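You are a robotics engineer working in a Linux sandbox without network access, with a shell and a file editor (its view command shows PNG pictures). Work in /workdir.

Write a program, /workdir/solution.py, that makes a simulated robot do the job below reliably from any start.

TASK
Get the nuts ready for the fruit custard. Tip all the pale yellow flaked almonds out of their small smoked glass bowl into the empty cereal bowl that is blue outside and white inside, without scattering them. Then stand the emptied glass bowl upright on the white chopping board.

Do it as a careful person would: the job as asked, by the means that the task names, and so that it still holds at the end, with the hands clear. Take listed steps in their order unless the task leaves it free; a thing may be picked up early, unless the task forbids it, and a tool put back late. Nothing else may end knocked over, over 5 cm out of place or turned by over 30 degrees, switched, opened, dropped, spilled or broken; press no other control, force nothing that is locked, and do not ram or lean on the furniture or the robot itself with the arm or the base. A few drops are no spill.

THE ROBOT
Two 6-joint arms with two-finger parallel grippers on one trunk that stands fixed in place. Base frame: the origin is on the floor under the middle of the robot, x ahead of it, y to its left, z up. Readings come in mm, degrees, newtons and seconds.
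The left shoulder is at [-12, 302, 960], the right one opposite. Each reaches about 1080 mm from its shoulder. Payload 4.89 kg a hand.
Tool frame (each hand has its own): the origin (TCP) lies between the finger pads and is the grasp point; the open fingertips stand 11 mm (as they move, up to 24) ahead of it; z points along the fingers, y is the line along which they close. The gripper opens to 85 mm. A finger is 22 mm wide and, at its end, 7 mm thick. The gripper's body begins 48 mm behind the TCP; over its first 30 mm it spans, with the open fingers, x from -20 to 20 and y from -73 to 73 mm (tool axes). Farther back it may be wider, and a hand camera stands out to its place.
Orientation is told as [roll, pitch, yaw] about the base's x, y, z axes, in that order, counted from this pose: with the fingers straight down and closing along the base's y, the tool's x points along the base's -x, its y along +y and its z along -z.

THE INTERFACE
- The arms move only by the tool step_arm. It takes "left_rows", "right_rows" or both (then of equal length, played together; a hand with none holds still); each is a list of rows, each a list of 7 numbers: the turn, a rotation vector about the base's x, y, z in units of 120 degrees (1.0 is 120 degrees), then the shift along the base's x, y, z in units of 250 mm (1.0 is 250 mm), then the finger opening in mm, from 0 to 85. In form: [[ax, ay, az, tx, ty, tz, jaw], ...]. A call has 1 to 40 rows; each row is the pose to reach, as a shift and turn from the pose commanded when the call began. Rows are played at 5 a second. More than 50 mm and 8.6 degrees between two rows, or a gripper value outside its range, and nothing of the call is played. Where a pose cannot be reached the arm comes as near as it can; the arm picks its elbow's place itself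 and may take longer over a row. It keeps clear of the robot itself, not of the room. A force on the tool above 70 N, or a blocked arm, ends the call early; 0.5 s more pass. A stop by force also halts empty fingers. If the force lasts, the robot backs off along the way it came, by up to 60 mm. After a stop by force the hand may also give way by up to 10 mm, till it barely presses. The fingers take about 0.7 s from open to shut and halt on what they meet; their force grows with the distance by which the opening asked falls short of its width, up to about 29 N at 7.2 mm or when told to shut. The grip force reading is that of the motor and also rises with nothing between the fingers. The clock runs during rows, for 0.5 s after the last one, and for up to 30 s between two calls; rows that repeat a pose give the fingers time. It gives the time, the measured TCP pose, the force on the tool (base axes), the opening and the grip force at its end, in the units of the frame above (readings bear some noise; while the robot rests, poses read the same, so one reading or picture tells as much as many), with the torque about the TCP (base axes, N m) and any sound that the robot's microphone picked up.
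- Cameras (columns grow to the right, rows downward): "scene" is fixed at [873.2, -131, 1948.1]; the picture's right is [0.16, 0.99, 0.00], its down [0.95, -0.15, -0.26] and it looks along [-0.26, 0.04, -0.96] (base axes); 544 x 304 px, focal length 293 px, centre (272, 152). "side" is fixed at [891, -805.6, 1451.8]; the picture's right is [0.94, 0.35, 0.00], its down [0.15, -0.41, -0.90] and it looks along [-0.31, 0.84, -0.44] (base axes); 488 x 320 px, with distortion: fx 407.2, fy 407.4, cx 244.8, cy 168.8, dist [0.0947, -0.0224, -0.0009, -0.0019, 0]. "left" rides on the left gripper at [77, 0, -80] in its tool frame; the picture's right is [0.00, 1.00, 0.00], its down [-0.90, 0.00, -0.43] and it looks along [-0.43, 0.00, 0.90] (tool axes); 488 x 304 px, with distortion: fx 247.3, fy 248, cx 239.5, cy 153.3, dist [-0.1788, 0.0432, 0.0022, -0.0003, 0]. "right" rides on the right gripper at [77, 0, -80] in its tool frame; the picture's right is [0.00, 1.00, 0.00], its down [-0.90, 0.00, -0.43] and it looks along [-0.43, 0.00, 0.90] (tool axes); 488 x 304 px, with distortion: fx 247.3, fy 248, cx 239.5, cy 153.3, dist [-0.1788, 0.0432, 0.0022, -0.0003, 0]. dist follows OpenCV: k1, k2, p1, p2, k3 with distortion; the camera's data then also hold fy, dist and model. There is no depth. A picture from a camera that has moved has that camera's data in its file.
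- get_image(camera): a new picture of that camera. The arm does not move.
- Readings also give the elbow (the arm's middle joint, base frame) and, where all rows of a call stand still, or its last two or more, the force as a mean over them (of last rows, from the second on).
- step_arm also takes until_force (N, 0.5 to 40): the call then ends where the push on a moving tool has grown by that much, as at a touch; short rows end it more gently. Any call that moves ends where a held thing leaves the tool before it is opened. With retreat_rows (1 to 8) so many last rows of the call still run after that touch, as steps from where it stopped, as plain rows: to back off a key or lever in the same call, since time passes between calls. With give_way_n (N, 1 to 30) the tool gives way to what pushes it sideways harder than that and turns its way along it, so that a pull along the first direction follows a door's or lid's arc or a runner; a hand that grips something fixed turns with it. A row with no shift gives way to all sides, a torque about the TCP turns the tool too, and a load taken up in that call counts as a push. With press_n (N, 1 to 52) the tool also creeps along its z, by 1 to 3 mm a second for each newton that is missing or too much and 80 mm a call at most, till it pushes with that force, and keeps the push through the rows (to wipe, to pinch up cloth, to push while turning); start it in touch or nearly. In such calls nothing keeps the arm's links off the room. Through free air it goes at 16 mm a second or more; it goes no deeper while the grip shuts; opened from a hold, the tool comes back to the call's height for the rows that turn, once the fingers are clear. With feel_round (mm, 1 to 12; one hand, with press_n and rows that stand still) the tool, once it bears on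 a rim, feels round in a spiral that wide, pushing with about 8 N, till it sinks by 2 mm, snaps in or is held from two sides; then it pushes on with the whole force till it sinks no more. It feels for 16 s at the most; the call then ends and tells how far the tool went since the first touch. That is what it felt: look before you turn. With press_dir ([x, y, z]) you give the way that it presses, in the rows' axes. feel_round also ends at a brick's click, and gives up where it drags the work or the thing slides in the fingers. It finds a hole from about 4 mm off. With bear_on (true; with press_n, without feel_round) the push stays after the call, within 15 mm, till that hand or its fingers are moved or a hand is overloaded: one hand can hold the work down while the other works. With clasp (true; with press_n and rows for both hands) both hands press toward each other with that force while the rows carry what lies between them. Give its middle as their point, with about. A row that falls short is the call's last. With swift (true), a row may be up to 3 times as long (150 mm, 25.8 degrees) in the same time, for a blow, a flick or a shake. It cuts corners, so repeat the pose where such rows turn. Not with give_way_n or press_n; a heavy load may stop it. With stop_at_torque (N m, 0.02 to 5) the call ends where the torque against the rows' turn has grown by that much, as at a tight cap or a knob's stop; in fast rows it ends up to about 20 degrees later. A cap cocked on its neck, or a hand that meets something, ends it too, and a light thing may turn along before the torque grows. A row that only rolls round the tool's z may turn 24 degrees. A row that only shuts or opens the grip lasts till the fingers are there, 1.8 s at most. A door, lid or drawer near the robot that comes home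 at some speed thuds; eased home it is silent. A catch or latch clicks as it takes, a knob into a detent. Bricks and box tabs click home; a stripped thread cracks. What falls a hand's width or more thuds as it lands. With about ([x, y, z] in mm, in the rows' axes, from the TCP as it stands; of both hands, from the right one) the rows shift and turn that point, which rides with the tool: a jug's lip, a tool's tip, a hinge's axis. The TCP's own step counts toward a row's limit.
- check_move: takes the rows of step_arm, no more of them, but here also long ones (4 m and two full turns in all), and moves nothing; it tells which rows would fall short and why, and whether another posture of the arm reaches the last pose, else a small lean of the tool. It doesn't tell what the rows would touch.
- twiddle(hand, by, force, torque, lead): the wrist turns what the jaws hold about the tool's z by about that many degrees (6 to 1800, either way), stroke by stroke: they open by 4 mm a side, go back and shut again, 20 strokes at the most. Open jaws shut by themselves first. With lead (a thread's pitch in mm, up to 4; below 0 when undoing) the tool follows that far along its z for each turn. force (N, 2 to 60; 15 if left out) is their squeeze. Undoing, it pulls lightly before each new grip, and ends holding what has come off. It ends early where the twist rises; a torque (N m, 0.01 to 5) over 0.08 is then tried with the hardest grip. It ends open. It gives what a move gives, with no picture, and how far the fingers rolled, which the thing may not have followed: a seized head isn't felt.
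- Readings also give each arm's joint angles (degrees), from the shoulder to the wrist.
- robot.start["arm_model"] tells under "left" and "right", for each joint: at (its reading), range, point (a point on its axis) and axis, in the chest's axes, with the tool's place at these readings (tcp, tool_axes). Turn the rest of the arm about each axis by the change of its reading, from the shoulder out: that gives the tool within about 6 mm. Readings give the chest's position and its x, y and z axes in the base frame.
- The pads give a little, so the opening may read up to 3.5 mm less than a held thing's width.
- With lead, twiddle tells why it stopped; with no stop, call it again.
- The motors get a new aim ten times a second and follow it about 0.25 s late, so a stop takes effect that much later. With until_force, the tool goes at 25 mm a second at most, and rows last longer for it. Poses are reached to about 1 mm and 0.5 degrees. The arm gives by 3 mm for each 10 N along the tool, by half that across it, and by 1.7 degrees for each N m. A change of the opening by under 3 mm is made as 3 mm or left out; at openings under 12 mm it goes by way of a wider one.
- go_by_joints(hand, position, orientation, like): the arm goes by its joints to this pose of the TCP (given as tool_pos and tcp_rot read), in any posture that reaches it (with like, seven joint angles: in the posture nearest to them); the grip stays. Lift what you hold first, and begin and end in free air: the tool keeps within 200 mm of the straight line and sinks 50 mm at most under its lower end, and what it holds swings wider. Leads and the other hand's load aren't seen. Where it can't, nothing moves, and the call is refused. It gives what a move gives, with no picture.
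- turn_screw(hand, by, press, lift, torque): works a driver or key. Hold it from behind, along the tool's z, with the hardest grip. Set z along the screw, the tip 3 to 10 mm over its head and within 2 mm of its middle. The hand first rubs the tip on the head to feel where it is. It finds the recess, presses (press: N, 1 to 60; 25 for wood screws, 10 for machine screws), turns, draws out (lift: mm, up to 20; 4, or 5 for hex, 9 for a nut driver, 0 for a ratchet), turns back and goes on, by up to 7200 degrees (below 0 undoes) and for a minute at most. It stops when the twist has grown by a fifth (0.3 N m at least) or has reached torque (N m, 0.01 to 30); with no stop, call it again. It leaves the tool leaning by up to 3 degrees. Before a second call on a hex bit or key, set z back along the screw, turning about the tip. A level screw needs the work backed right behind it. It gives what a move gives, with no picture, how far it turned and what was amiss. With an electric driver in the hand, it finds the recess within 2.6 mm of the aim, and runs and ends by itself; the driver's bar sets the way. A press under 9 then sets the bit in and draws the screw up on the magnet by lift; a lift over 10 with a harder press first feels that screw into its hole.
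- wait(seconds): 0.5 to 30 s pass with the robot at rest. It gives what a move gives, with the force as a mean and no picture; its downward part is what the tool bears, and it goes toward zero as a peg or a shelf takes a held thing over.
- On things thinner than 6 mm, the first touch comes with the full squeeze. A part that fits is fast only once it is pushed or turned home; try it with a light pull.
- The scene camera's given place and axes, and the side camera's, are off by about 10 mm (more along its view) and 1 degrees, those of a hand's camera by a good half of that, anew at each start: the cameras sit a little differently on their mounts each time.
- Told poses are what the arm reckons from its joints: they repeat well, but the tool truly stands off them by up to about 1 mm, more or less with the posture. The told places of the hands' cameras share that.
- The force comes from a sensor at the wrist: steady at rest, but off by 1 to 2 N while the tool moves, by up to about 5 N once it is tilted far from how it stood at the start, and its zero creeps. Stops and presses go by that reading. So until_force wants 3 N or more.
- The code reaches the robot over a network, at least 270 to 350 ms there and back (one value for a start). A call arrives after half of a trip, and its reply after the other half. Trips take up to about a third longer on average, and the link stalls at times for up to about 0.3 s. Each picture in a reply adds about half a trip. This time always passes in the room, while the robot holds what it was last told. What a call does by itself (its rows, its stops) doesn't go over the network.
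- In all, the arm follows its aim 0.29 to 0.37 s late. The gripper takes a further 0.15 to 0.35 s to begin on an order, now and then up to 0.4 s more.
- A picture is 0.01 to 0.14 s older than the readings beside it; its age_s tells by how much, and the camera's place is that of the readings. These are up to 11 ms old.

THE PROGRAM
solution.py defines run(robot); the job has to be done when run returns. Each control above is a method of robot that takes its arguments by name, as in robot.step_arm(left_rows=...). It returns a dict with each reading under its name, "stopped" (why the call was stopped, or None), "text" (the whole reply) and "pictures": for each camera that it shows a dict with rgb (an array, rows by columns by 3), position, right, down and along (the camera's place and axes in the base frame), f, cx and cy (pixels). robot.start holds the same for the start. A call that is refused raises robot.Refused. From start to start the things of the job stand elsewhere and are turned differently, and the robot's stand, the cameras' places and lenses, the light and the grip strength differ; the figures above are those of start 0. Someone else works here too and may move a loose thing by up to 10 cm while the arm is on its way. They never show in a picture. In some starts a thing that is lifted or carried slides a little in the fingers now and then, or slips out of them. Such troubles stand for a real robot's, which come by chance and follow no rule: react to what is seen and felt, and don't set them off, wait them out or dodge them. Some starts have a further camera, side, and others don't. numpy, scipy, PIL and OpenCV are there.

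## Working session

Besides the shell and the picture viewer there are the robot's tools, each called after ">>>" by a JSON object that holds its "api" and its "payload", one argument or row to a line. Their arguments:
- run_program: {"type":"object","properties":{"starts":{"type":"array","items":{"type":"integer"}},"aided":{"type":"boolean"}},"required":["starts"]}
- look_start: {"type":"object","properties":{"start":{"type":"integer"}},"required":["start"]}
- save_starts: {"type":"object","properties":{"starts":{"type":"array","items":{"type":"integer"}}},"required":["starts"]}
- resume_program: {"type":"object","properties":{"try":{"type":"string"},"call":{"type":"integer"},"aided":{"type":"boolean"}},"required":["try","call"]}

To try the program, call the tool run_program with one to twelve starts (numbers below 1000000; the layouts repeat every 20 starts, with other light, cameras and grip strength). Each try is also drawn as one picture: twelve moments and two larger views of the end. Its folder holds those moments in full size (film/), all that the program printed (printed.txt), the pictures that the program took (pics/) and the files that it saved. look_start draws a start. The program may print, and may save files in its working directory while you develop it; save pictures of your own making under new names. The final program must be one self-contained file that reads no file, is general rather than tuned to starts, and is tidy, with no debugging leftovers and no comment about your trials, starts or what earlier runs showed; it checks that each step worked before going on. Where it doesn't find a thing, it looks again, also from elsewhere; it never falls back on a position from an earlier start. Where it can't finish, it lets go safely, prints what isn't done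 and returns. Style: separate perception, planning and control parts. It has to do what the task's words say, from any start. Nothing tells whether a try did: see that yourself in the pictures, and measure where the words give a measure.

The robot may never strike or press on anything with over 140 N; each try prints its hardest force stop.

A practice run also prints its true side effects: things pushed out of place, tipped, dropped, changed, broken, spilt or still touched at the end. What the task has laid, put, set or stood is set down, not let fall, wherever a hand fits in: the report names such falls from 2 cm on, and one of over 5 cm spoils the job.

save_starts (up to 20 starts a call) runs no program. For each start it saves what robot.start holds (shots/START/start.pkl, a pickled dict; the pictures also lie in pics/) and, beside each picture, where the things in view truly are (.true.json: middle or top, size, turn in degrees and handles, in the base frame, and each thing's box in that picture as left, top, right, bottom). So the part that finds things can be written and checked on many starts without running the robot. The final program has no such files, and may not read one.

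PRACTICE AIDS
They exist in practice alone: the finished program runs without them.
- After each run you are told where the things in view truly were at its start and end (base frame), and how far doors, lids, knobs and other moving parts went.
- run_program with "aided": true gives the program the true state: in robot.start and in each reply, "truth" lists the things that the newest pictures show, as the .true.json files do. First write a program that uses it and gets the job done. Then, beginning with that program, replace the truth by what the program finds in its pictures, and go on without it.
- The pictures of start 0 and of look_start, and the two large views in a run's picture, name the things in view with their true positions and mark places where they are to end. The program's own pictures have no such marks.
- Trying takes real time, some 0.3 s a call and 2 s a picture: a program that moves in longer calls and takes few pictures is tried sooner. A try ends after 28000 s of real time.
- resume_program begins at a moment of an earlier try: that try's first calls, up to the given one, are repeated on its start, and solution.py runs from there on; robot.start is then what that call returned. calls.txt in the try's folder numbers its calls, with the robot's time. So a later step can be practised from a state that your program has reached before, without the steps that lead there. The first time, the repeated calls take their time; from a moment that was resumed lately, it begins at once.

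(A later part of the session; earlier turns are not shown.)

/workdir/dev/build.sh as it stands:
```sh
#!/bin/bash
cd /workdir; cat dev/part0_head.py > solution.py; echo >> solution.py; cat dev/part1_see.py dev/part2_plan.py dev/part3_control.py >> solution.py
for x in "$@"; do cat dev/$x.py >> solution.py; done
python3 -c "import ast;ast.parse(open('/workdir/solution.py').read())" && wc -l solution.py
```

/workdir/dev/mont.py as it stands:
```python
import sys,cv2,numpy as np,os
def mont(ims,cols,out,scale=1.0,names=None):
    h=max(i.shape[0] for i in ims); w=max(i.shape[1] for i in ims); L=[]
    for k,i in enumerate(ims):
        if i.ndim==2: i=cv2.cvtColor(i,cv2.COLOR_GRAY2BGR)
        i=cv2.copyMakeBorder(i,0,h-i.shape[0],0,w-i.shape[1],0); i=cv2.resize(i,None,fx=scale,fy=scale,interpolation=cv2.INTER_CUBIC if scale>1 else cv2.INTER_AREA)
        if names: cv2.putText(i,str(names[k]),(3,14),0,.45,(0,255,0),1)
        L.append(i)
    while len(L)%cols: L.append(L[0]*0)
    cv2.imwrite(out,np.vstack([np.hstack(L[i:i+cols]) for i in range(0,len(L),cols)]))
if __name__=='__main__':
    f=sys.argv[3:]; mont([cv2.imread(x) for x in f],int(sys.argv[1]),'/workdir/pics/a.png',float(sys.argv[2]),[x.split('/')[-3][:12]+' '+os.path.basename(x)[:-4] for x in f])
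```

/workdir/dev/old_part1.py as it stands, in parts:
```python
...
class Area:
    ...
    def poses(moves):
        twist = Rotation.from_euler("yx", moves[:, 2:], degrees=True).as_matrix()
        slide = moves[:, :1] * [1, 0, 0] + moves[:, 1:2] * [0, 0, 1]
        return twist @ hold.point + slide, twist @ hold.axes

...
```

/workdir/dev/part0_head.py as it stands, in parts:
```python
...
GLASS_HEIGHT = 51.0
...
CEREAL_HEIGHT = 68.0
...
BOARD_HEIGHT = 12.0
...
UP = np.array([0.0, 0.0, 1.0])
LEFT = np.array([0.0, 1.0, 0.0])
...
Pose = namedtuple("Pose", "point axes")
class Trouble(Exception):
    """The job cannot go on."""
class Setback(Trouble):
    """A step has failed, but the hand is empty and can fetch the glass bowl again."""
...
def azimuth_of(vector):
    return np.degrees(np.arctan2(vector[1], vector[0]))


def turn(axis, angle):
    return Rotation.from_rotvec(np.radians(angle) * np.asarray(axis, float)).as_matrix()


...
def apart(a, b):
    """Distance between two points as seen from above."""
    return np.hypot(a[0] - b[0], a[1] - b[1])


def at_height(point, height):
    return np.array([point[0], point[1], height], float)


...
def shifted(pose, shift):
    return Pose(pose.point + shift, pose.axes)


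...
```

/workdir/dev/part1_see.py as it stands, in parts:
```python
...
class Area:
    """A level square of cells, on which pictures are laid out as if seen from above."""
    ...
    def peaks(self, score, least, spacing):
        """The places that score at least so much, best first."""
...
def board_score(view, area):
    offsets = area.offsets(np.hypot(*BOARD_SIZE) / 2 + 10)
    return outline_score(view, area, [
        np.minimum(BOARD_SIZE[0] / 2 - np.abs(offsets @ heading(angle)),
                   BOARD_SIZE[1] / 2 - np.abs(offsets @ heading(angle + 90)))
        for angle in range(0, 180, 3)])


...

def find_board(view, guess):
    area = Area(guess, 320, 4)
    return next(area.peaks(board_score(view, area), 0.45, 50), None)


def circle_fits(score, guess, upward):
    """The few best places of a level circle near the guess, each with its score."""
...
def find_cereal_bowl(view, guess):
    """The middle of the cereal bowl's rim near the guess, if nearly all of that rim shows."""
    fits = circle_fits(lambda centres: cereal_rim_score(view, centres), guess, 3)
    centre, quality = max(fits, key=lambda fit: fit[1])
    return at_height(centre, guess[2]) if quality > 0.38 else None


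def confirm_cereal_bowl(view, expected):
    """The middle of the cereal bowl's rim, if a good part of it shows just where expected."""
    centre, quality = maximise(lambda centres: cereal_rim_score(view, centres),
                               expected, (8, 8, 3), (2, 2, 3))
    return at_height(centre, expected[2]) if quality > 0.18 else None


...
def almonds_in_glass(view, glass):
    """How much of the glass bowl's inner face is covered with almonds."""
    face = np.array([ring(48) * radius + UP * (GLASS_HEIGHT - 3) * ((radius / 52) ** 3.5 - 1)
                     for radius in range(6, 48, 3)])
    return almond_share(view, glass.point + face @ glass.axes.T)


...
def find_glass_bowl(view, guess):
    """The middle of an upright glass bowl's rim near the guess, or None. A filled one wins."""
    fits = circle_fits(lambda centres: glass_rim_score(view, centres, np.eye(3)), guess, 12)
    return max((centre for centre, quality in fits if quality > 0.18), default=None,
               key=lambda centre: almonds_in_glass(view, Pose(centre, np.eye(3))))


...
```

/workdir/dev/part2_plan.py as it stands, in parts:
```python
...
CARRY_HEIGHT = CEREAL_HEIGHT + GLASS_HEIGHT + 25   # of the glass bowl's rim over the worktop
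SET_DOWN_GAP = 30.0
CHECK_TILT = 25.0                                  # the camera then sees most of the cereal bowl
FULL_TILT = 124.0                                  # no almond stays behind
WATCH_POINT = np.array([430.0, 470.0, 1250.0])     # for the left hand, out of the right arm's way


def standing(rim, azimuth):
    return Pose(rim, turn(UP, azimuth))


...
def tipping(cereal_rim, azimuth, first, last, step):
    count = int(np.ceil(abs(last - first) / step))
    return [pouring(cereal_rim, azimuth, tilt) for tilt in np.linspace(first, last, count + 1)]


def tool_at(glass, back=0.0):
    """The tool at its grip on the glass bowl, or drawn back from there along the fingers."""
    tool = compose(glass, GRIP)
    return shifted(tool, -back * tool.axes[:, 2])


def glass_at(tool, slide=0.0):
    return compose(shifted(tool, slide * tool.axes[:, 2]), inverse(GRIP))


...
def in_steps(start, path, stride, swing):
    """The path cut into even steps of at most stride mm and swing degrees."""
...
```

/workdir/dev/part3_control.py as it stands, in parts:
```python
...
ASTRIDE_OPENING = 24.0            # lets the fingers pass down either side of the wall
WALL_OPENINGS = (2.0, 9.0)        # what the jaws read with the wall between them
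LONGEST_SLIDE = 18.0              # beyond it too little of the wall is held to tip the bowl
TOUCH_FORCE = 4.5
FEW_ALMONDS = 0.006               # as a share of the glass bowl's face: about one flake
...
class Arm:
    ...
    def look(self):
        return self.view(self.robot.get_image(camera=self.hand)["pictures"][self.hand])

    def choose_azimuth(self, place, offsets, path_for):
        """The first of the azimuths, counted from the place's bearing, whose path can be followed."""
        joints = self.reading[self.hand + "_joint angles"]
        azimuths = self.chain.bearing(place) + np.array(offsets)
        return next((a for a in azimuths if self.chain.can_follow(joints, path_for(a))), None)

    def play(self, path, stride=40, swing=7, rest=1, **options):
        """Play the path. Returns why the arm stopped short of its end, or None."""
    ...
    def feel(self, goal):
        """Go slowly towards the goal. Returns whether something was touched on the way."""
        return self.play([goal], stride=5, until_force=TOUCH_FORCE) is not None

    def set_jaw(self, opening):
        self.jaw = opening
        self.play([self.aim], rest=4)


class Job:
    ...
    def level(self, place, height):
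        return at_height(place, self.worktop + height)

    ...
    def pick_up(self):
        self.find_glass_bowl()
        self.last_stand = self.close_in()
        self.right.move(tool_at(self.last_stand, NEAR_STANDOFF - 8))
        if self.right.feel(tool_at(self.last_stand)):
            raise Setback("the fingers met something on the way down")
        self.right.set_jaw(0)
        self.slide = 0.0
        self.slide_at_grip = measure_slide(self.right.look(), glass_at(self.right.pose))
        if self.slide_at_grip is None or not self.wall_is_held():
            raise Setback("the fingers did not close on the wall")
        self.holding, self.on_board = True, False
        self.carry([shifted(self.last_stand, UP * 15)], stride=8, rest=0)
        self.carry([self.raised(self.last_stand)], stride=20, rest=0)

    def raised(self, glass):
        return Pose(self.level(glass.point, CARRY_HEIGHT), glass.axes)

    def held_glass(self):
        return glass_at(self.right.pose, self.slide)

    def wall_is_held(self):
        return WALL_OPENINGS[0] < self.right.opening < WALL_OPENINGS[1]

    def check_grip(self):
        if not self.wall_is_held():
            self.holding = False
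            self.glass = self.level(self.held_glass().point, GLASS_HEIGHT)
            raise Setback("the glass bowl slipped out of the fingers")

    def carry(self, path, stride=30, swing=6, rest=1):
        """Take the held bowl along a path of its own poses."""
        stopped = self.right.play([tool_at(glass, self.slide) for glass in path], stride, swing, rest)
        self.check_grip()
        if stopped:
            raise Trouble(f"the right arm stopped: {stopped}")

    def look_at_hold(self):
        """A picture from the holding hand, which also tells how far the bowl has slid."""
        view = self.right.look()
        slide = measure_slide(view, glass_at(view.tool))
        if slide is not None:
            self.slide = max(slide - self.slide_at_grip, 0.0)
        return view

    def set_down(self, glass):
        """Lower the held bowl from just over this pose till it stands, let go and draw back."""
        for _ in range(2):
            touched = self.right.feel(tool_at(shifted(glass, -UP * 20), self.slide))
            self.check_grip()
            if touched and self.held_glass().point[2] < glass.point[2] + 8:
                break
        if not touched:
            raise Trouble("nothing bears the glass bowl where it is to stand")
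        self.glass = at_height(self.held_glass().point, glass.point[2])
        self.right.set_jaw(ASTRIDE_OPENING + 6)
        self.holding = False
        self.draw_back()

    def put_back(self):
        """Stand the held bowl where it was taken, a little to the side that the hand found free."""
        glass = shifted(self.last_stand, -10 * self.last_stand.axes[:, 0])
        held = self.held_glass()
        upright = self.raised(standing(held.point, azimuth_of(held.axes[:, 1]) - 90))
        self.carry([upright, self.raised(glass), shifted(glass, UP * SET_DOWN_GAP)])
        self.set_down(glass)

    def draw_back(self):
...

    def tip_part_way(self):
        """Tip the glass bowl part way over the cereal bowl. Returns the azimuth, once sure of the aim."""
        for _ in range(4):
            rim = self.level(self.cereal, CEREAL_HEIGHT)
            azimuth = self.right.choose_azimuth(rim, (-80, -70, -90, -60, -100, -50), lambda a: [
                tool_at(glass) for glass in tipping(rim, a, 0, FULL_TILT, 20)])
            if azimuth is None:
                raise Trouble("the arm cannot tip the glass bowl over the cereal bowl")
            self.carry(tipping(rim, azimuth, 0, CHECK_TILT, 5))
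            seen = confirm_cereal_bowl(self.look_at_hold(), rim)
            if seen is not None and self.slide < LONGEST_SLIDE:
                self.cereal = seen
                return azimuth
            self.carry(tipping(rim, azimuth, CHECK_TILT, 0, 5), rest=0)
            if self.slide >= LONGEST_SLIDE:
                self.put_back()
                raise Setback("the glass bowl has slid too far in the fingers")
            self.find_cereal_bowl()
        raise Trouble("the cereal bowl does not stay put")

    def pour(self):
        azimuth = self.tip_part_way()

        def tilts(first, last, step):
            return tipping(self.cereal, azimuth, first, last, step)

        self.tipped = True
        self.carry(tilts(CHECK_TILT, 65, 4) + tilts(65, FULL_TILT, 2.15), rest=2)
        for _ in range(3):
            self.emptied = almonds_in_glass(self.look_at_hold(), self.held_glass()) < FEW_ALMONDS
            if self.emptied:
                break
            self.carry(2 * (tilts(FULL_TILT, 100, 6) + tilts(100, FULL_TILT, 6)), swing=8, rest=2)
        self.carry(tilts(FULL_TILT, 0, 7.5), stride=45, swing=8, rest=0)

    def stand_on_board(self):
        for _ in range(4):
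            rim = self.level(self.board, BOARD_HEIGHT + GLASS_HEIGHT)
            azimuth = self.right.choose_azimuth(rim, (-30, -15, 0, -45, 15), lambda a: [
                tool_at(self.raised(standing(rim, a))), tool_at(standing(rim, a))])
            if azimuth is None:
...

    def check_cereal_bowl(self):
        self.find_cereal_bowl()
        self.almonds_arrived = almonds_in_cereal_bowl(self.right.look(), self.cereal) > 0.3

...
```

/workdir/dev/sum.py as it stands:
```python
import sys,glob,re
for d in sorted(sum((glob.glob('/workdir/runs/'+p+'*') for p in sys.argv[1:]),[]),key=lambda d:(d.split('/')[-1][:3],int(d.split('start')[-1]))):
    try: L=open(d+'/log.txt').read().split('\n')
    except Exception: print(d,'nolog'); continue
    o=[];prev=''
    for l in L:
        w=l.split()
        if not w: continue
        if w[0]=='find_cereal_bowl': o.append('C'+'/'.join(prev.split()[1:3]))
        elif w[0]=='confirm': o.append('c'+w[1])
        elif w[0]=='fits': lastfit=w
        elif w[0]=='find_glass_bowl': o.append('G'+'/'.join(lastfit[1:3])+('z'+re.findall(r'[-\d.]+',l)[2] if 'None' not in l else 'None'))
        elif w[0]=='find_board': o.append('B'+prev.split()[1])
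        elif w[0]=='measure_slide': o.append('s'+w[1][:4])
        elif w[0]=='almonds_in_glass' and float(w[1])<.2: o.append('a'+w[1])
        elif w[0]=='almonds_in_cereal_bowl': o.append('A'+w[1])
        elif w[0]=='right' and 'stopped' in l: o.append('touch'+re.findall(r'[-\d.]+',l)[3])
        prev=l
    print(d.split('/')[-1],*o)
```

View /workdir/pics/a.png

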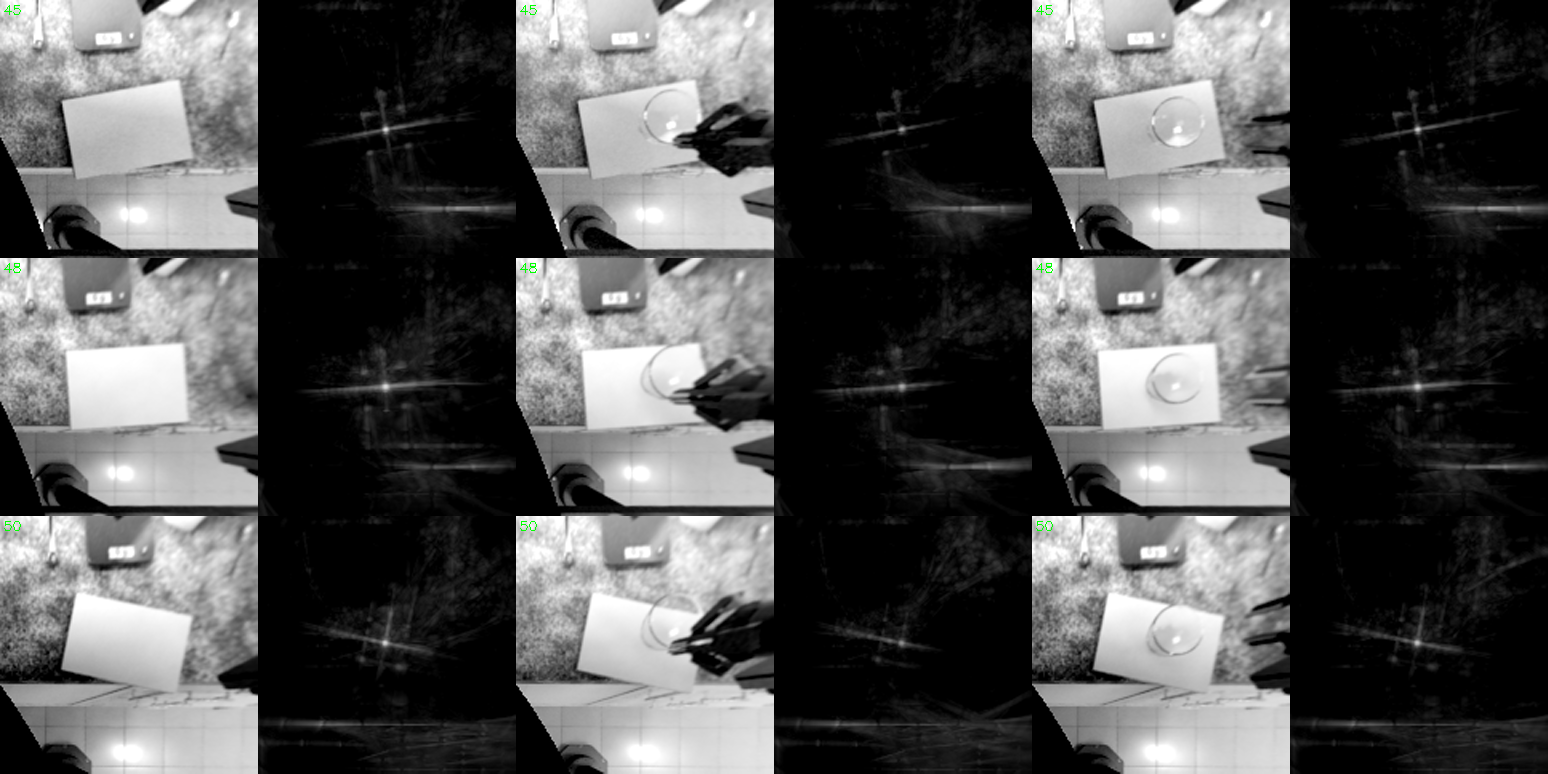

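```bash
cd /workdir && mkdir -p dev/v2 && cp dev/part*.py dev/v2/ && python3 - <<'E'
import re
def sub(f,a,b):
    s=open(f).read(); assert s.count(a)==1,(f,a,s.count(a)); open(f,'w').write(s.replace(a,b))
p1,p2,p3='dev/part1_see.py','dev/part2_plan.py','dev/part3_control.py'
sub(p1,'''def find_board(view, guess):
    area = Area(guess, 320, 4)
    return next(area.peaks(board_score(view, area), 0.45, 50), None)
''','''def find_board(view, guess):
    """The middle of the board's top near the guess, or None."""
    area = Area(guess, 320, 4)
    near = np.linalg.norm(area.points - guess, axis=2) < 130
    return next(area.peaks(board_score(view, area) * near, 0.45, 50), None)
''')
sub(p2,'''FULL_TILT = 124.0                                  # no almond stays behind
''','''FULL_TILT = 124.0                                  # no almond stays behind
CARRY_TILT = 85.0                                  # up to it the hand is higher than the bowl
''')
sub(p2,'''def tool_at(glass, back=0.0):''','''def lifting(glass, height):
    """The glass bowl's way straight up to this height, gently at first, and out of a full tilt."""
    excess = max(np.degrees(np.arccos(np.clip(glass.axes[2, 2], -1, 1))) - CARRY_TILT, 0)
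    top = Pose(at_height(glass.point, height), glass.axes @ turn(LEFT, -excess))
    return [shifted(glass, (top.point - glass.point) / 8), top]


def tool_at(glass, back=0.0):''')
sub(p3,'''        self.holding, self.on_board = True, False
        self.carry([shifted(self.last_stand, UP * 15)], stride=8, rest=0)
        self.carry([self.raised(self.last_stand)], stride=20, rest=0)

    def raised(self, glass):
        return Pose(self.level(glass.point, CARRY_HEIGHT), glass.axes)

    def held_glass(self):
        return glass_at(self.right.pose, self.slide)
''','''        self.holding, self.on_board = True, False

    def held_glass(self):
        return glass_at(self.right.aim, self.slide)

    def way_up(self):
        return lifting(self.held_glass(), self.worktop + CARRY_HEIGHT)

    def way_to_stand(self, glass):
        """The held bowl's way over the other things, to just above where it is to stand."""
        over = Pose(self.level(glass.point, CARRY_HEIGHT), glass.axes)
        return [*self.way_up(), over, shifted(glass, UP * SET_DOWN_GAP)]

    def tool_path(self, path):
        """The tool's poses that take the held bowl along a path of its own poses."""
        return [tool_at(glass, self.slide) for glass in in_steps(self.held_glass(), path, 35, 8)]
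''')
sub(p3,'''    def carry(self, path, stride=30, swing=6, rest=1):
        """Take the held bowl along a path of its own poses."""
        stopped = self.right.play([tool_at(glass, self.slide) for glass in path], stride, swing, rest)
''','''    def carry(self, path, rest=1):
        stopped = self.right.play(self.tool_path(path), stride=48, swing=8.2, rest=rest)
''')
sub(p3,'''    def set_down(self, glass):
        """Lower the held bowl from just over this pose till it stands, let go and draw back."""
        for _ in range(2):
            touched = self.right.feel(tool_at(shifted(glass, -UP * 20), self.slide))
            self.check_grip()
            if touched and self.held_glass().point[2] < glass.point[2] + 8:
                break
        if not touched:
            raise Trouble("nothing bears the glass bowl where it is to stand")
        self.glass = at_height(self.held_glass().point, glass.point[2])
        self.right.set_jaw(ASTRIDE_OPENING + 6)
''','''    def set_down(self, glass):
        """Carry the held bowl to this pose and lower it till it is felt to stand."""
        self.carry(self.way_to_stand(glass), rest=0)
        for _ in range(2):
            touched = self.right.feel(tool_at(shifted(glass, -UP * 20), self.slide))
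            self.check_grip()
            if not touched:
                raise Trouble("nothing bears the glass bowl where it is to stand")
            if self.held_glass().point[2] < glass.point[2] + 8:
                break
        self.glass = at_height(self.held_glass().point, glass.point[2])

    def let_go(self):
        self.right.set_jaw(ASTRIDE_OPENING + 6)
''')
sub(p3,'''        glass = shifted(self.last_stand, -10 * self.last_stand.axes[:, 0])
        held = self.held_glass()
        upright = self.raised(standing(held.point, azimuth_of(held.axes[:, 1]) - 90))
        self.carry([upright, self.raised(glass), shifted(glass, UP * SET_DOWN_GAP)])
        self.set_down(glass)
''','''        top = self.way_up()[-1]
        self.carry([top, standing(top.point, azimuth_of(top.axes[:, 1]) - 90)], rest=0)
        self.set_down(shifted(self.last_stand, -10 * self.last_stand.axes[:, 0]))
        self.let_go()
''')
s=open(p3).read()
a=s.index('    def tip_part_way(self):'); b=s.index('    def check_cereal_bowl(self):')
s=s[:a]+'''    def tip_part_way(self):
        """Tip the glass bowl a little over the cereal bowl. Returns the azimuth, once it is sure."""
        stays_put = False
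        for _ in range(4):
            rim = self.level(self.cereal, CEREAL_HEIGHT)
            azimuth = self.right.choose_azimuth(
                rim, (-80, -70, -90, -60, -100, -50),
                lambda a: self.tool_path(self.way_up() + tipping(rim, a, 0, FULL_TILT, 20)))
            if azimuth is None:
                raise Trouble("the arm cannot tip the glass bowl over the cereal bowl")
            self.carry(self.way_up() + tipping(rim, azimuth, 0, CHECK_TILT, 6.5))
            seen = confirm_cereal_bowl(self.look_at_hold(), rim)
            if self.slide > LONGEST_SLIDE:
                self.put_back()
                raise Setback("the glass bowl has slid too far in the fingers")
            if seen is not None or stays_put:
                self.cereal = rim if seen is None else seen
                return azimuth
            self.carry(tipping(rim, azimuth, CHECK_TILT, 0, 6.5), rest=0)
            self.find_cereal_bowl()
            stays_put = apart(self.cereal, rim) < 10
        raise Trouble("the cereal bowl does not stay put")

    def pour(self):
        azimuth = self.tip_part_way()

        def tilts(first, last, step):
            return tipping(self.cereal, azimuth, first, last, step)

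        self.tipped = True
        self.carry(tilts(CHECK_TILT, 65, 4) + tilts(65, FULL_TILT, 2.2), rest=2)
        for _ in range(3):
            self.emptied = almonds_in_glass(self.look_at_hold(), self.held_glass()) < FEW_ALMONDS
            if self.emptied:
                break
            self.carry(2 * (tilts(FULL_TILT, 100, 8) + tilts(100, FULL_TILT, 8)), rest=2)

    def stand_on_board(self):
        for _ in range(4):
            rim = self.level(self.board, BOARD_HEIGHT + GLASS_HEIGHT)
            azimuth = self.right.choose_azimuth(
                rim, (-30, -15, 0, -45, 15),
                lambda a: self.tool_path(self.way_to_stand(standing(rim, a)) + [standing(rim, a)]))
            if azimuth is None:
                raise Trouble("the chopping board is out of reach")
            self.set_down(standing(rim, azimuth))
            self.find_board()
            rim = self.level(self.board, BOARD_HEIGHT + GLASS_HEIGHT)
            if np.linalg.norm(self.held_glass().point - rim) < 35:
                break
            self.look_at_hold()
        else:
            raise Trouble("the chopping board does not stay put")
        self.let_go()
        self.check_glass_bowl()

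    def check_glass_bowl(self):
        view = self.right.look()
        rim = find_glass_bowl(view, self.glass)
        if rim is None:
            raise Setback("the glass bowl was not seen standing upright")
        self.glass = rim
        self.find_board()
        self.on_board = apart(rim, self.board) < 60
        self.emptied = almonds_in_glass(view, standing(rim, 0)) < FEW_ALMONDS

'''+s[b:]
open(p3,'w').write(s)
sub(p3,'LONGEST_SLIDE = 18.0 ','LONGEST_SLIDE = 14.0 ')
E
dev/build.sh trace; cat dev/t17.py | head -40; cat dev/kin.py | head -5
```

```text
949 solution.py
from data import *; from lib import *
st=pickle.load(open('/workdir/shots/2/start.pkl','rb')); m=Mount(st,'right'); p=dict(st['pictures']['right'])
c=np.array([570,-250,968.])
for up,fw in ((0,0),(30,0),(0,-20),(30,-20),(30,20)):
  o=[]
  for th in (0,10,20,25,30,35,40,50):
    G=shifted(pouring(c,-60,th),UP*up+heading(-60)*fw); cam=compose(tool_at(G),m.told)
    p.update(position=cam.point,right=cam.axes[:,0],down=cam.axes[:,1],along=cam.axes[:,2]); v=View(p,m,4)
    P=c+ring(120)*74; ok=np.isfinite(v.sample(v.light,P[None])[0])
    def off(centre):
        d=P-cam.point; d/=np.linalg.norm(d,axis=1)[:,None]; return np.linalg.norm(np.cross(centre-cam.point,d),axis=1)
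    a=ok&(off(G.point+G.axes@[0,0,-36])>36); b=a&(off(G.point+G.axes@[0,0,-15])>52)
    o.append(f'{th}:{a.mean():.2f}/{b.mean():.2f}')
  print(up,fw,*o)
from base import *
class Chain:
    def __init__(s,start,h):
        m=start['arm_model'][h]; s.keep=[i for i,a in enumerate(m['axis']) if np.any(a)]
        A=np.array(start['chest axes']).T; c=np.array(start['chest position'])
```

>>> {"api": "run_program", "payload": {
  "starts": [51,52,53,54,55,56,57,58,59,63]
}}

```text
start 51: the program ran to its end; ended at 264 s after 103 calls; force stops 0; side effects: none; picture: runs/012_start51/film.png
truly, at the start (base frame, mm): smoked glass bowl middle [839.0, -158.0, 926.0], turned -90.0 degrees; cereal bowl middle [505.0, -244.0, 934.0], turned 159.0 degrees; chopping board top [472.0, 232.0, 912.0], turned 93.0 degrees; chopping board middle [472.0, 232.0, 906.0], turned 93.0 degrees
truly, at the end (base frame, mm): smoked glass bowl middle [829.0, -161.0, 926.0], turned -90.0 degrees; cereal bowl middle [505.0, -244.0, 934.0], turned 159.0 degrees; chopping board top [472.0, 232.0, 912.0], turned 93.0 degrees; saffron box lid middle [847.0, -249.0, 930.0], turned -92.0 degrees; saffron box middle [846.0, -248.0, 925.0], turned -92.0 degrees; grape middle [879.0, -212.0, 927.0], turned -90.0 degrees; grape middle [885.0, -234.0, 933.0], turned -90.0 degrees; grape middle [896.0, -201.0, 929.0], turned -90.0 degrees; grape middle [909.0, -252.0, 958.0], turned -90.0 degrees; teaspoon middle [718.0, -65.0, 907.0], turned -10.0 degrees; grape middle [881.0, -231.0, 914.0], turned -90.0 degrees; grape middle [917.0, -211.0, 935.0], turned -90.0 degrees; grape middle [908.0, -234.0, 933.0], turned -90.0 degrees; grape middle [912.0, -274.0, 953.0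], turned -90.0 degrees; grape middle [875.0, -265.0, 914.0], turned -90.0 degrees; grape middle [904.0, -223.0, 914.0], turned -90.0 degrees
truly, parts that move: top counter drawer slides from 0 (shut) to 475 (open) mm: 0 at the start, 0 to 0 on the way, 0 at the end; kitchen scale tare button slides from 0 (shut) to 2 (open) mm: -0 at the start, -0 to -0 on the way, -0 at the end
Stopped: the chopping board does not stay put.
Not done: the almonds were not seen in the cereal bowl; the glass bowl does not stand on the board.

start 52: the program ran to its end; ended at 73 s after 28 calls; force stops 0; side effects: none; picture: runs/012_start52/film.png
truly, at the start (base frame, mm): smoked glass bowl middle [889.0, -158.0, 926.0], turned -90.0 degrees; cereal bowl middle [585.0, -387.0, 934.0], turned 68.0 degrees; chopping board top [528.0, 82.0, 912.0], turned 96.0 degrees; chopping board middle [528.0, 82.0, 906.0], turned 96.0 degrees
truly, at the end (base frame, mm): smoked glass bowl middle [523.0, 85.0, 938.0], turned -85.0 degrees; cereal bowl middle [585.0, -387.0, 934.0], turned 68.0 degrees; chopping board top [528.0, 82.0, 912.0], turned 96.0 degrees; spoon middle [732.0, -415.0, 909.0], turned 85.0 degrees; fluted glass bowl middle [859.0, -393.0, 928.0], turned -90.0 degrees; whisk middle [775.0, -680.0, 927.0], turned 86.0 degrees; fluted glass bowl middle [900.0, -525.0, 928.0], turned -83.0 degrees
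truly, parts that move: top counter drawer slides from 0 (shut) to 475 (open) mm: 0 at the start, 0 to 0 on the way, 0 at the end; kitchen scale tare button slides from 0 (shut) to 2 (open) mm: -0 at the start, -0 to -0 on the way, -0 at the end
Done: the almonds are in the cereal bowl and the glass bowl stands on the board.

start 53: the program ran to its end; ended at 70 s after 28 calls; force stops 0; side effects: none; picture: runs/012_start53/film.png
truly, at the start (base frame, mm): smoked glass bowl middle [939.0, -159.0, 926.0], turned -90.0 degrees; cereal bowl middle [633.0, -227.0, 934.0], turned 75.0 degrees; chopping board top [603.0, 159.0, 912.0], turned 77.0 degrees; spoon middle [782.0, -415.0, 909.0], turned 85.0 degrees
truly, at the end (base frame, mm): smoked glass bowl middle [592.0, 167.0, 938.0], turned -83.0 degrees; cereal bowl middle [633.0, -227.0, 934.0], turned 75.0 degrees; chopping board top [603.0, 159.0, 912.0], turned 77.0 degrees; spoon middle [782.0, -415.0, 909.0], turned 85.0 degrees; fluted glass bowl middle [909.0, -394.0, 928.0], turned -90.0 degrees; saffron box lid middle [947.0, -249.0, 930.0], turned -92.0 degrees; saffron box middle [946.0, -248.0, 925.0], turned -92.0 degrees; apple middle [980.0, -303.0, 944.0], turned -90.0 degrees; teaspoon middle [818.0, -65.0, 907.0], turned -10.0 degrees; grape middle [1009.0, -252.0, 958.0], turned -90.0 degrees; grape middle [985.0, -234.0, 933.0], turned -90.0 degrees
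truly, parts that move: top counter drawer slides from 0 (shut) to 475 (open) mm: 0 at the start, 0 to 0 on the way, 0 at the end; kitchen scale tare button slides from 0 (shut) to 2 (open) mm: -0 at the start, -0 to -0 on the way, -0 at the end
Done: the almonds are in the cereal bowl and the glass bowl stands on the board.

start 54: the program ran to its end; ended at 73 s after 28 calls; force stops 0; side effects: none; picture: runs/012_start54/film.png
truly, at the start (base frame, mm): smoked glass bowl middle [889.0, -108.0, 926.0], turned -90.0 degrees; cereal bowl middle [611.0, -360.0, 934.0], turned 1.0 degrees; chopping board top [553.0, 139.0, 912.0], turned -97.0 degrees; chopping board middle [553.0, 139.0, 906.0], turned -97.0 degrees; kitchen scale tare button middle [758.0, 239.0, 919.0], slid to -0.0 (shut 0.0, open 2.0); lid middle [888.0, 118.0, 1139.0], turned -24.0 degrees
truly, at the end (base frame, mm): smoked glass bowl middle [554.0, 139.0, 938.0], turned -91.0 degrees; cereal bowl middle [611.0, -360.0, 934.0], turned 1.0 degrees; chopping board top [553.0, 139.0, 912.0], turned -97.0 degrees; spoon middle [732.0, -365.0, 909.0], turned 85.0 degrees; fluted glass bowl middle [859.0, -343.0, 928.0], turned -90.0 degrees; whisk middle [775.0, -630.0, 927.0], turned 86.0 degrees; fluted glass bowl middle [900.0, -475.0, 928.0], turned -83.0 degrees
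truly, parts that move: kitchen scale tare button slides from 0 (shut) to 2 (open) mm: -0 at the start, -0 to -0 on the way, -0 at the end; top counter drawer slides from 0 (shut) to 475 (open) mm: 0 at the start, 0 to 0 on the way, 0 at the end
Done: the almonds are in the cereal bowl and the glass bowl stands on the board.

start 55: the program ran to its end; ended at 70 s after 28 calls; force stops 0; side effects: none; picture: runs/012_start55/film.png
truly, at the start (base frame, mm): smoked glass bowl middle [839.0, -109.0, 926.0], turned -90.0 degrees; cereal bowl middle [521.0, -225.0, 934.0], turned -142.0 degrees; chopping board top [506.0, 133.0, 912.0], turned 83.0 degrees; chopping board middle [506.0, 133.0, 906.0], turned 83.0 degrees
truly, at the end (base frame, mm): smoked glass bowl middle [509.0, 128.0, 938.0], turned -88.0 degrees; cereal bowl middle [521.0, -225.0, 934.0], turned -142.0 degrees; chopping board top [506.0, 133.0, 912.0], turned 83.0 degrees; spoon middle [682.0, -365.0, 909.0], turned 85.0 degrees; fluted glass bowl middle [809.0, -344.0, 928.0], turned -90.0 degrees; saffron box lid middle [847.0, -199.0, 930.0], turned -92.0 degrees; saffron box middle [846.0, -198.0, 925.0], turned -92.0 degrees; apple middle [880.0, -253.0, 944.0], turned -90.0 degrees
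truly, parts that move: top counter drawer slides from 0 (shut) to 475 (open) mm: 0 at the start, 0 to 0 on the way, 0 at the end; kitchen scale tare button slides from 0 (shut) to 2 (open) mm: -0 at the start, -0 to -0 on the way, -0 at the end
Done: the almonds are in the cereal bowl and the glass bowl stands on the board.

start 56: the program ran to its end; ended at 69 s after 28 calls; force stops 0; side effects: none; picture: runs/012_start56/film.png
truly, at the start (base frame, mm): smoked glass bowl middle [889.0, -109.0, 926.0], turned -90.0 degrees; cereal bowl middle [541.0, -294.0, 934.0], turned 50.0 degrees; chopping board top [575.0, 120.0, 912.0], turned -90.0 degrees; chopping board middle [575.0, 120.0, 906.0], turned -90.0 degrees
truly, at the end (base frame, mm): smoked glass bowl middle [568.0, 118.0, 938.0], turned -88.0 degrees; cereal bowl middle [541.0, -294.0, 934.0], turned 50.0 degrees; chopping board top [575.0, 120.0, 912.0], turned -90.0 degrees; spoon middle [732.0, -365.0, 909.0], turned 85.0 degrees; fluted glass bowl middle [859.0, -344.0, 928.0], turned -90.0 degrees
truly, parts that move: top counter drawer slides from 0 (shut) to 475 (open) mm: 0 at the start, 0 to 0 on the way, 0 at the end; kitchen scale tare button slides from 0 (shut) to 2 (open) mm: -0 at the start, -0 to -0 on the way, -0 at the end
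Done: the almonds are in the cereal bowl and the glass bowl stands on the board.

start 57: the program ran to its end; ended at 71 s after 28 calls; force stops 0; side effects: none; picture: runs/012_start57/film.png
truly, at the start (base frame, mm): smoked glass bowl middle [889.0, -109.0, 926.0], turned -90.0 degrees; cereal bowl middle [572.0, -174.0, 934.0], turned 86.0 degrees; chopping board top [575.0, 120.0, 912.0], turned -90.0 degrees; chopping board middle [575.0, 120.0, 906.0], turned -90.0 degrees
truly, at the end (base frame, mm): smoked glass bowl middle [575.0, 120.0, 938.0], turned -91.0 degrees; cereal bowl middle [572.0, -174.0, 934.0], turned 86.0 degrees; chopping board top [575.0, 120.0, 912.0], turned -90.0 degrees; spoon middle [732.0, -365.0, 909.0], turned 85.0 degrees; fluted glass bowl middle [859.0, -344.0, 928.0], turned -90.0 degrees; saffron box lid middle [897.0, -199.0, 930.0], turned -92.0 degrees; saffron box middle [896.0, -198.0, 925.0], turned -92.0 degrees; apple middle [930.0, -253.0, 944.0], turned -90.0 degrees; teaspoon middle [768.0, -15.0, 907.0], turned -10.0 degrees
truly, parts that move: top counter drawer slides from 0 (shut) to 475 (open) mm: 0 at the start, 0 to 0 on the way, 0 at the end; kitchen scale tare button slides from 0 (shut) to 2 (open) mm: -0 at the start, -0 to -0 on the way, -0 at the end
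Done: the almonds are in the cereal bowl and the glass bowl stands on the board.

start 58: the program ran to its end; ended at 70 s after 28 calls; force stops 0; side effects: none; picture: runs/012_start58/film.png
truly, at the start (base frame, mm): smoked glass bowl middle [839.0, -108.0, 926.0], turned -90.0 degrees; cereal bowl middle [528.0, -259.0, 934.0], turned 135.0 degrees; chopping board top [509.0, 63.0, 912.0], turned 99.0 degrees; chopping board middle [509.0, 63.0, 906.0], turned 99.0 degrees
truly, at the end (base frame, mm): smoked glass bowl middle [501.0, 66.0, 938.0], turned -88.0 degrees; cereal bowl middle [528.0, -259.0, 934.0], turned 134.0 degrees; chopping board top [509.0, 63.0, 912.0], turned 98.0 degrees; spoon middle [682.0, -365.0, 909.0], turned 85.0 degrees; fluted glass bowl middle [809.0, -343.0, 928.0], turned -90.0 degrees; saffron box lid middle [847.0, -199.0, 930.0], turned -92.0 degrees; fluted glass bowl middle [850.0, -475.0, 928.0], turned -83.0 degrees; apple middle [880.0, -252.0, 944.0], turned -90.0 degrees; saffron box middle [846.0, -198.0, 925.0], turned -92.0 degrees
truly, parts that move: top counter drawer slides from 0 (shut) to 475 (open) mm: 0 at the start, 0 to 0 on the way, 0 at the end; kitchen scale tare button slides from 0 (shut) to 2 (open) mm: -0 at the start, -0 to -0 on the way, -0 at the end
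Done: the almonds are in the cereal bowl and the glass bowl stands on the board.

start 59: the program ran to its end; ended at 69 s after 28 calls; force stops 0; side effects: none; picture: runs/012_start59/film.png
truly, at the start (base frame, mm): smoked glass bowl middle [889.0, -158.0, 926.0], turned -90.0 degrees; cereal bowl middle [565.0, -308.0, 934.0], turned 102.0 degrees; chopping board top [554.0, 179.0, 912.0], turned 114.0 degrees; chopping board middle [554.0, 179.0, 906.0], turned 114.0 degrees
truly, at the end (base frame, mm): smoked glass bowl middle [545.0, 185.0, 938.0], turned -81.0 degrees; cereal bowl middle [565.0, -308.0, 934.0], turned 101.0 degrees; chopping board top [554.0, 179.0, 912.0], turned 114.0 degrees; spoon middle [732.0, -415.0, 909.0], turned 85.0 degrees; fluted glass bowl middle [859.0, -393.0, 928.0], turned -90.0 degrees
truly, parts that move: top counter drawer slides from 0 (shut) to 475 (open) mm: 0 at the start, 0 to 0 on the way, 0 at the end; kitchen scale tare button slides from 0 (shut) to 2 (open) mm: -0 at the start, -0 to -0 on the way, -0 at the end
Done: the almonds are in the cereal bowl and the glass bowl stands on the board.

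start 63: the program ran to its end; ended at 67 s after 28 calls; force stops 0; side effects: none; picture: runs/012_start63/film.png
truly, at the start (base frame, mm): smoked glass bowl middle [889.0, -108.0, 926.0], turned -90.0 degrees; cereal bowl middle [575.0, -307.0, 934.0], turned 137.0 degrees; chopping board top [540.0, 35.0, 912.0], turned -78.0 degrees; chopping board middle [540.0, 35.0, 906.0], turned -78.0 degrees
truly, at the end (base frame, mm): smoked glass bowl middle [535.0, 48.0, 938.0], turned -91.0 degrees; cereal bowl middle [575.0, -307.0, 934.0], turned 137.0 degrees; chopping board top [540.0, 35.0, 912.0], turned -78.0 degrees; spoon middle [732.0, -365.0, 909.0], turned 85.0 degrees; fluted glass bowl middle [859.0, -343.0, 928.0], turned -90.0 degrees; fluted glass bowl middle [900.0, -475.0, 928.0], turned -83.0 degrees
truly, parts that move: top counter drawer slides from 0 (shut) to 475 (open) mm: 0 at the start, 0 to 0 on the way, 0 at the end; kitchen scale tare button slides from 0 (shut) to 2 (open) mm: -0 at the start, -0 to -0 on the way, -0 at the end
Done: the almonds are in the cereal bowl and the glass bowl stands on the board.
```

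```bash
cd /workdir && python3 dev/sum.py 012 | cut -c1-330; grep -E "board|left t|azimuth" runs/012_start51/log.txt | cut -c1-110 | head -50; f=$(ls runs/012_start51/pics/*_left.png | head -6); python3 dev/mont.py 3 1 $f
```

```text
012_start51 B0.53/0.39 C0.87/0.57 G0.37/0.08z950.2 G0.42/0.09z949.9 s-1.7 s-1.3 c0.45 s-1.3 a0.000 touch958.2 B0.38/0.35 B0.38/0.35 B0.40/0.33 B0.37/0.35 B0.55/0.38 s-1.6 touch958.3 B0.37/0.34 B0.37/0.35 B0.41/0.39 B0.37/0.35 B0.54/0.38 s-1.5 touch958.3 B0.37/0.34 B0.37/0.33 B0.44/0.42 B0.36/0.35 B0.54/0.38 s-0.7 touch958.2 B0.3
012_start52 B0.85/0.43 C0.74/0.45 G0.51/0.06z952.5 G0.43/0.12z950.6 s1.12 s-0.3 c0.41 s0.12 a0.000 touch959.0 B0.54/0.40 a0.000 G0.65/0.09z963.8 B0.79/0.37 a0.000 C0.59/0.37 A1.000
012_start53 B0.84/0.48 C0.83/0.52 G0.41/0.09z951.8 G0.41/0.10z950.2 s0.00 s-1.0 c0.44 s-1.1 a0.000 touch959.1 B0.51/0.41 a0.000 G0.64/0.07z963.4 B0.76/0.42 a0.000 C0.66/0.43 A1.000
012_start54 B0.91/0.48 C0.79/0.17 G0.51/0.06z949.1 G0.46/0.09z949.5 s1.75 s14.3 c0.43 s13.6 a0.000 touch968.1 B0.73/0.58 a0.000 G0.66/0.07z961.9 B0.83/0.47 a0.000 C0.63/0.52 A0.917
012_start55 B0.87/0.43 C0.88/0.66 G0.57/0.11z951.4 G0.43/0.09z952.5 s0.87 s4.75 c0.43 s12.1 a0.000 touch967.7 B0.75/0.38 a0.000 G0.67/0.07z963.8 B0.82/0.38 a0.000 C0.73/0.46 A1.000
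012_start56 B0.93/0.40 C0.87/0.62 G0.43/0.08z952.1 G0.45/0.10z951.8 s0.87 s-0.2 c0.42 s-0.6 a0.000 touch960.3 B0.72/0.38 a0.000 G0.61/0.06z964.1 B0.88/0.38 a0.000 C0.74/0.48 A0.986
012_start57 B0.90/0.46 C0.85/0.61 G0.42/0.08z951.4 G0.45/0.12z951.8 s3.62 s1.37 c0.42 s1.12 a0.000 touch960.7 B0.74/0.38 a0.000 G0.64/0.07z963.8 B0.87/0.43 a0.000 C0.66/0.48 A1.000
012_start58 B0.83/0.44 C0.81/0.20 G0.50/0.08z951. G0.47/0.11z949.5 s-2.1 s0.37 c0.47 s-0.7 a0.000 touch960.1 B0.63/0.40 a0.000 G0.72/0.08z963. B0.78/0.40 a0.000 C0.63/0.40 A1.000
012_start59 B0.91/0.48 C0.62/0.16 G0.44/0.08z949.5 G0.43/0.13z949.1 s0.37 s-0.8 c0.43 s-2.5 a0.000 touch957.9 B0.67/0.53 a0.000 G0.66/0.05z961.9 B0.87/0.43 a0.000 C0.51/0.15 A1.000
012_start63 B0.88/0.47 C0.75/0.19 G0.50/0.08z951.8 G0.47/0.12z950.6 s0.87 s0.50 c0.44 s-0.5 a0.000 touch959.8 B0.68/0.53 a0.000 G0.65/0.07z963.4 B0.84/0.45 a0.000 C0.55/0.45 A1.000
      board 0.84/0.46
      board 0.72/0.46
      board 0.64/0.42
      board 0.69/0.46
left t 8.7 [429.8, 470.1, 1249.9] open 85.1 F [-0.2, 0.4, -0.9] q [-37, -16, 0, 87, 64, 78, -120] 
      board 0.53/0.39
    find_board [473. 234. 912.] cpu 0.7
    choose_azimuth 22.039 cpu 0.0
    choose_azimuth 18.667 cpu 0.0
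    choose_azimuth 18.466 cpu 0.0
    choose_azimuth 13.504 cpu 0.0
    choose_azimuth -58.906 cpu 0.0
    choose_azimuth 27.738 cpu 0.0
      board 0.38/0.35
    find_board None cpu 0.8
      board 0.84/0.46
      board 0.71/0.46
      board 0.64/0.42
      board 0.69/0.47
      board 0.38/0.35
    find_board None cpu 0.5
left t 64.7 [430.0, 470.2, 1250.2] open 85.1 F [-0.3, 0.1, -0.5] q [-42, -14, 0, 86, 58, 71, -128] 
      board 0.40/0.33
    find_board None cpu 0.6
left t 68.0 [429.9, 470.0, 1249.9] open 85.1 F [0.2, 0.1, -1.5] q [-47, -2, 0, 78, 33, 65, -156] 
      board 0.37/0.35
    find_board None cpu 0.8
    choose_azimuth 44.022 cpu 0.0
    choose_azimuth 22.060 cpu 0.0
    choose_azimuth 6.777 cpu 0.0
      board 0.33/0.28
      board 0.21/0.21
      board 0.25/0.24
      board 0.55/0.50
      board 0.84/0.48
      board 0.42/0.35
left t 92.5 [429.7, 470.3, 1249.9] open 85.1 F [0.1, 0.0, -0.8] q [-37, -16, 0, 87, 65, 78, -119] 
      board 0.55/0.38
    find_board [473.  235.  911.2] cpu 0.7
    choose_azimuth 27.777 cpu 0.0
      board 0.37/0.34
    find_board None cpu 0.8
      board 0.33/0.28
      board 0.21/0.21
      board 0.25/0.24
      board 0.55/0.50
      board 0.84/0.48
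      board 0.42/0.35
      board 0.37/0.35
    find_board None cpu 0.9
```

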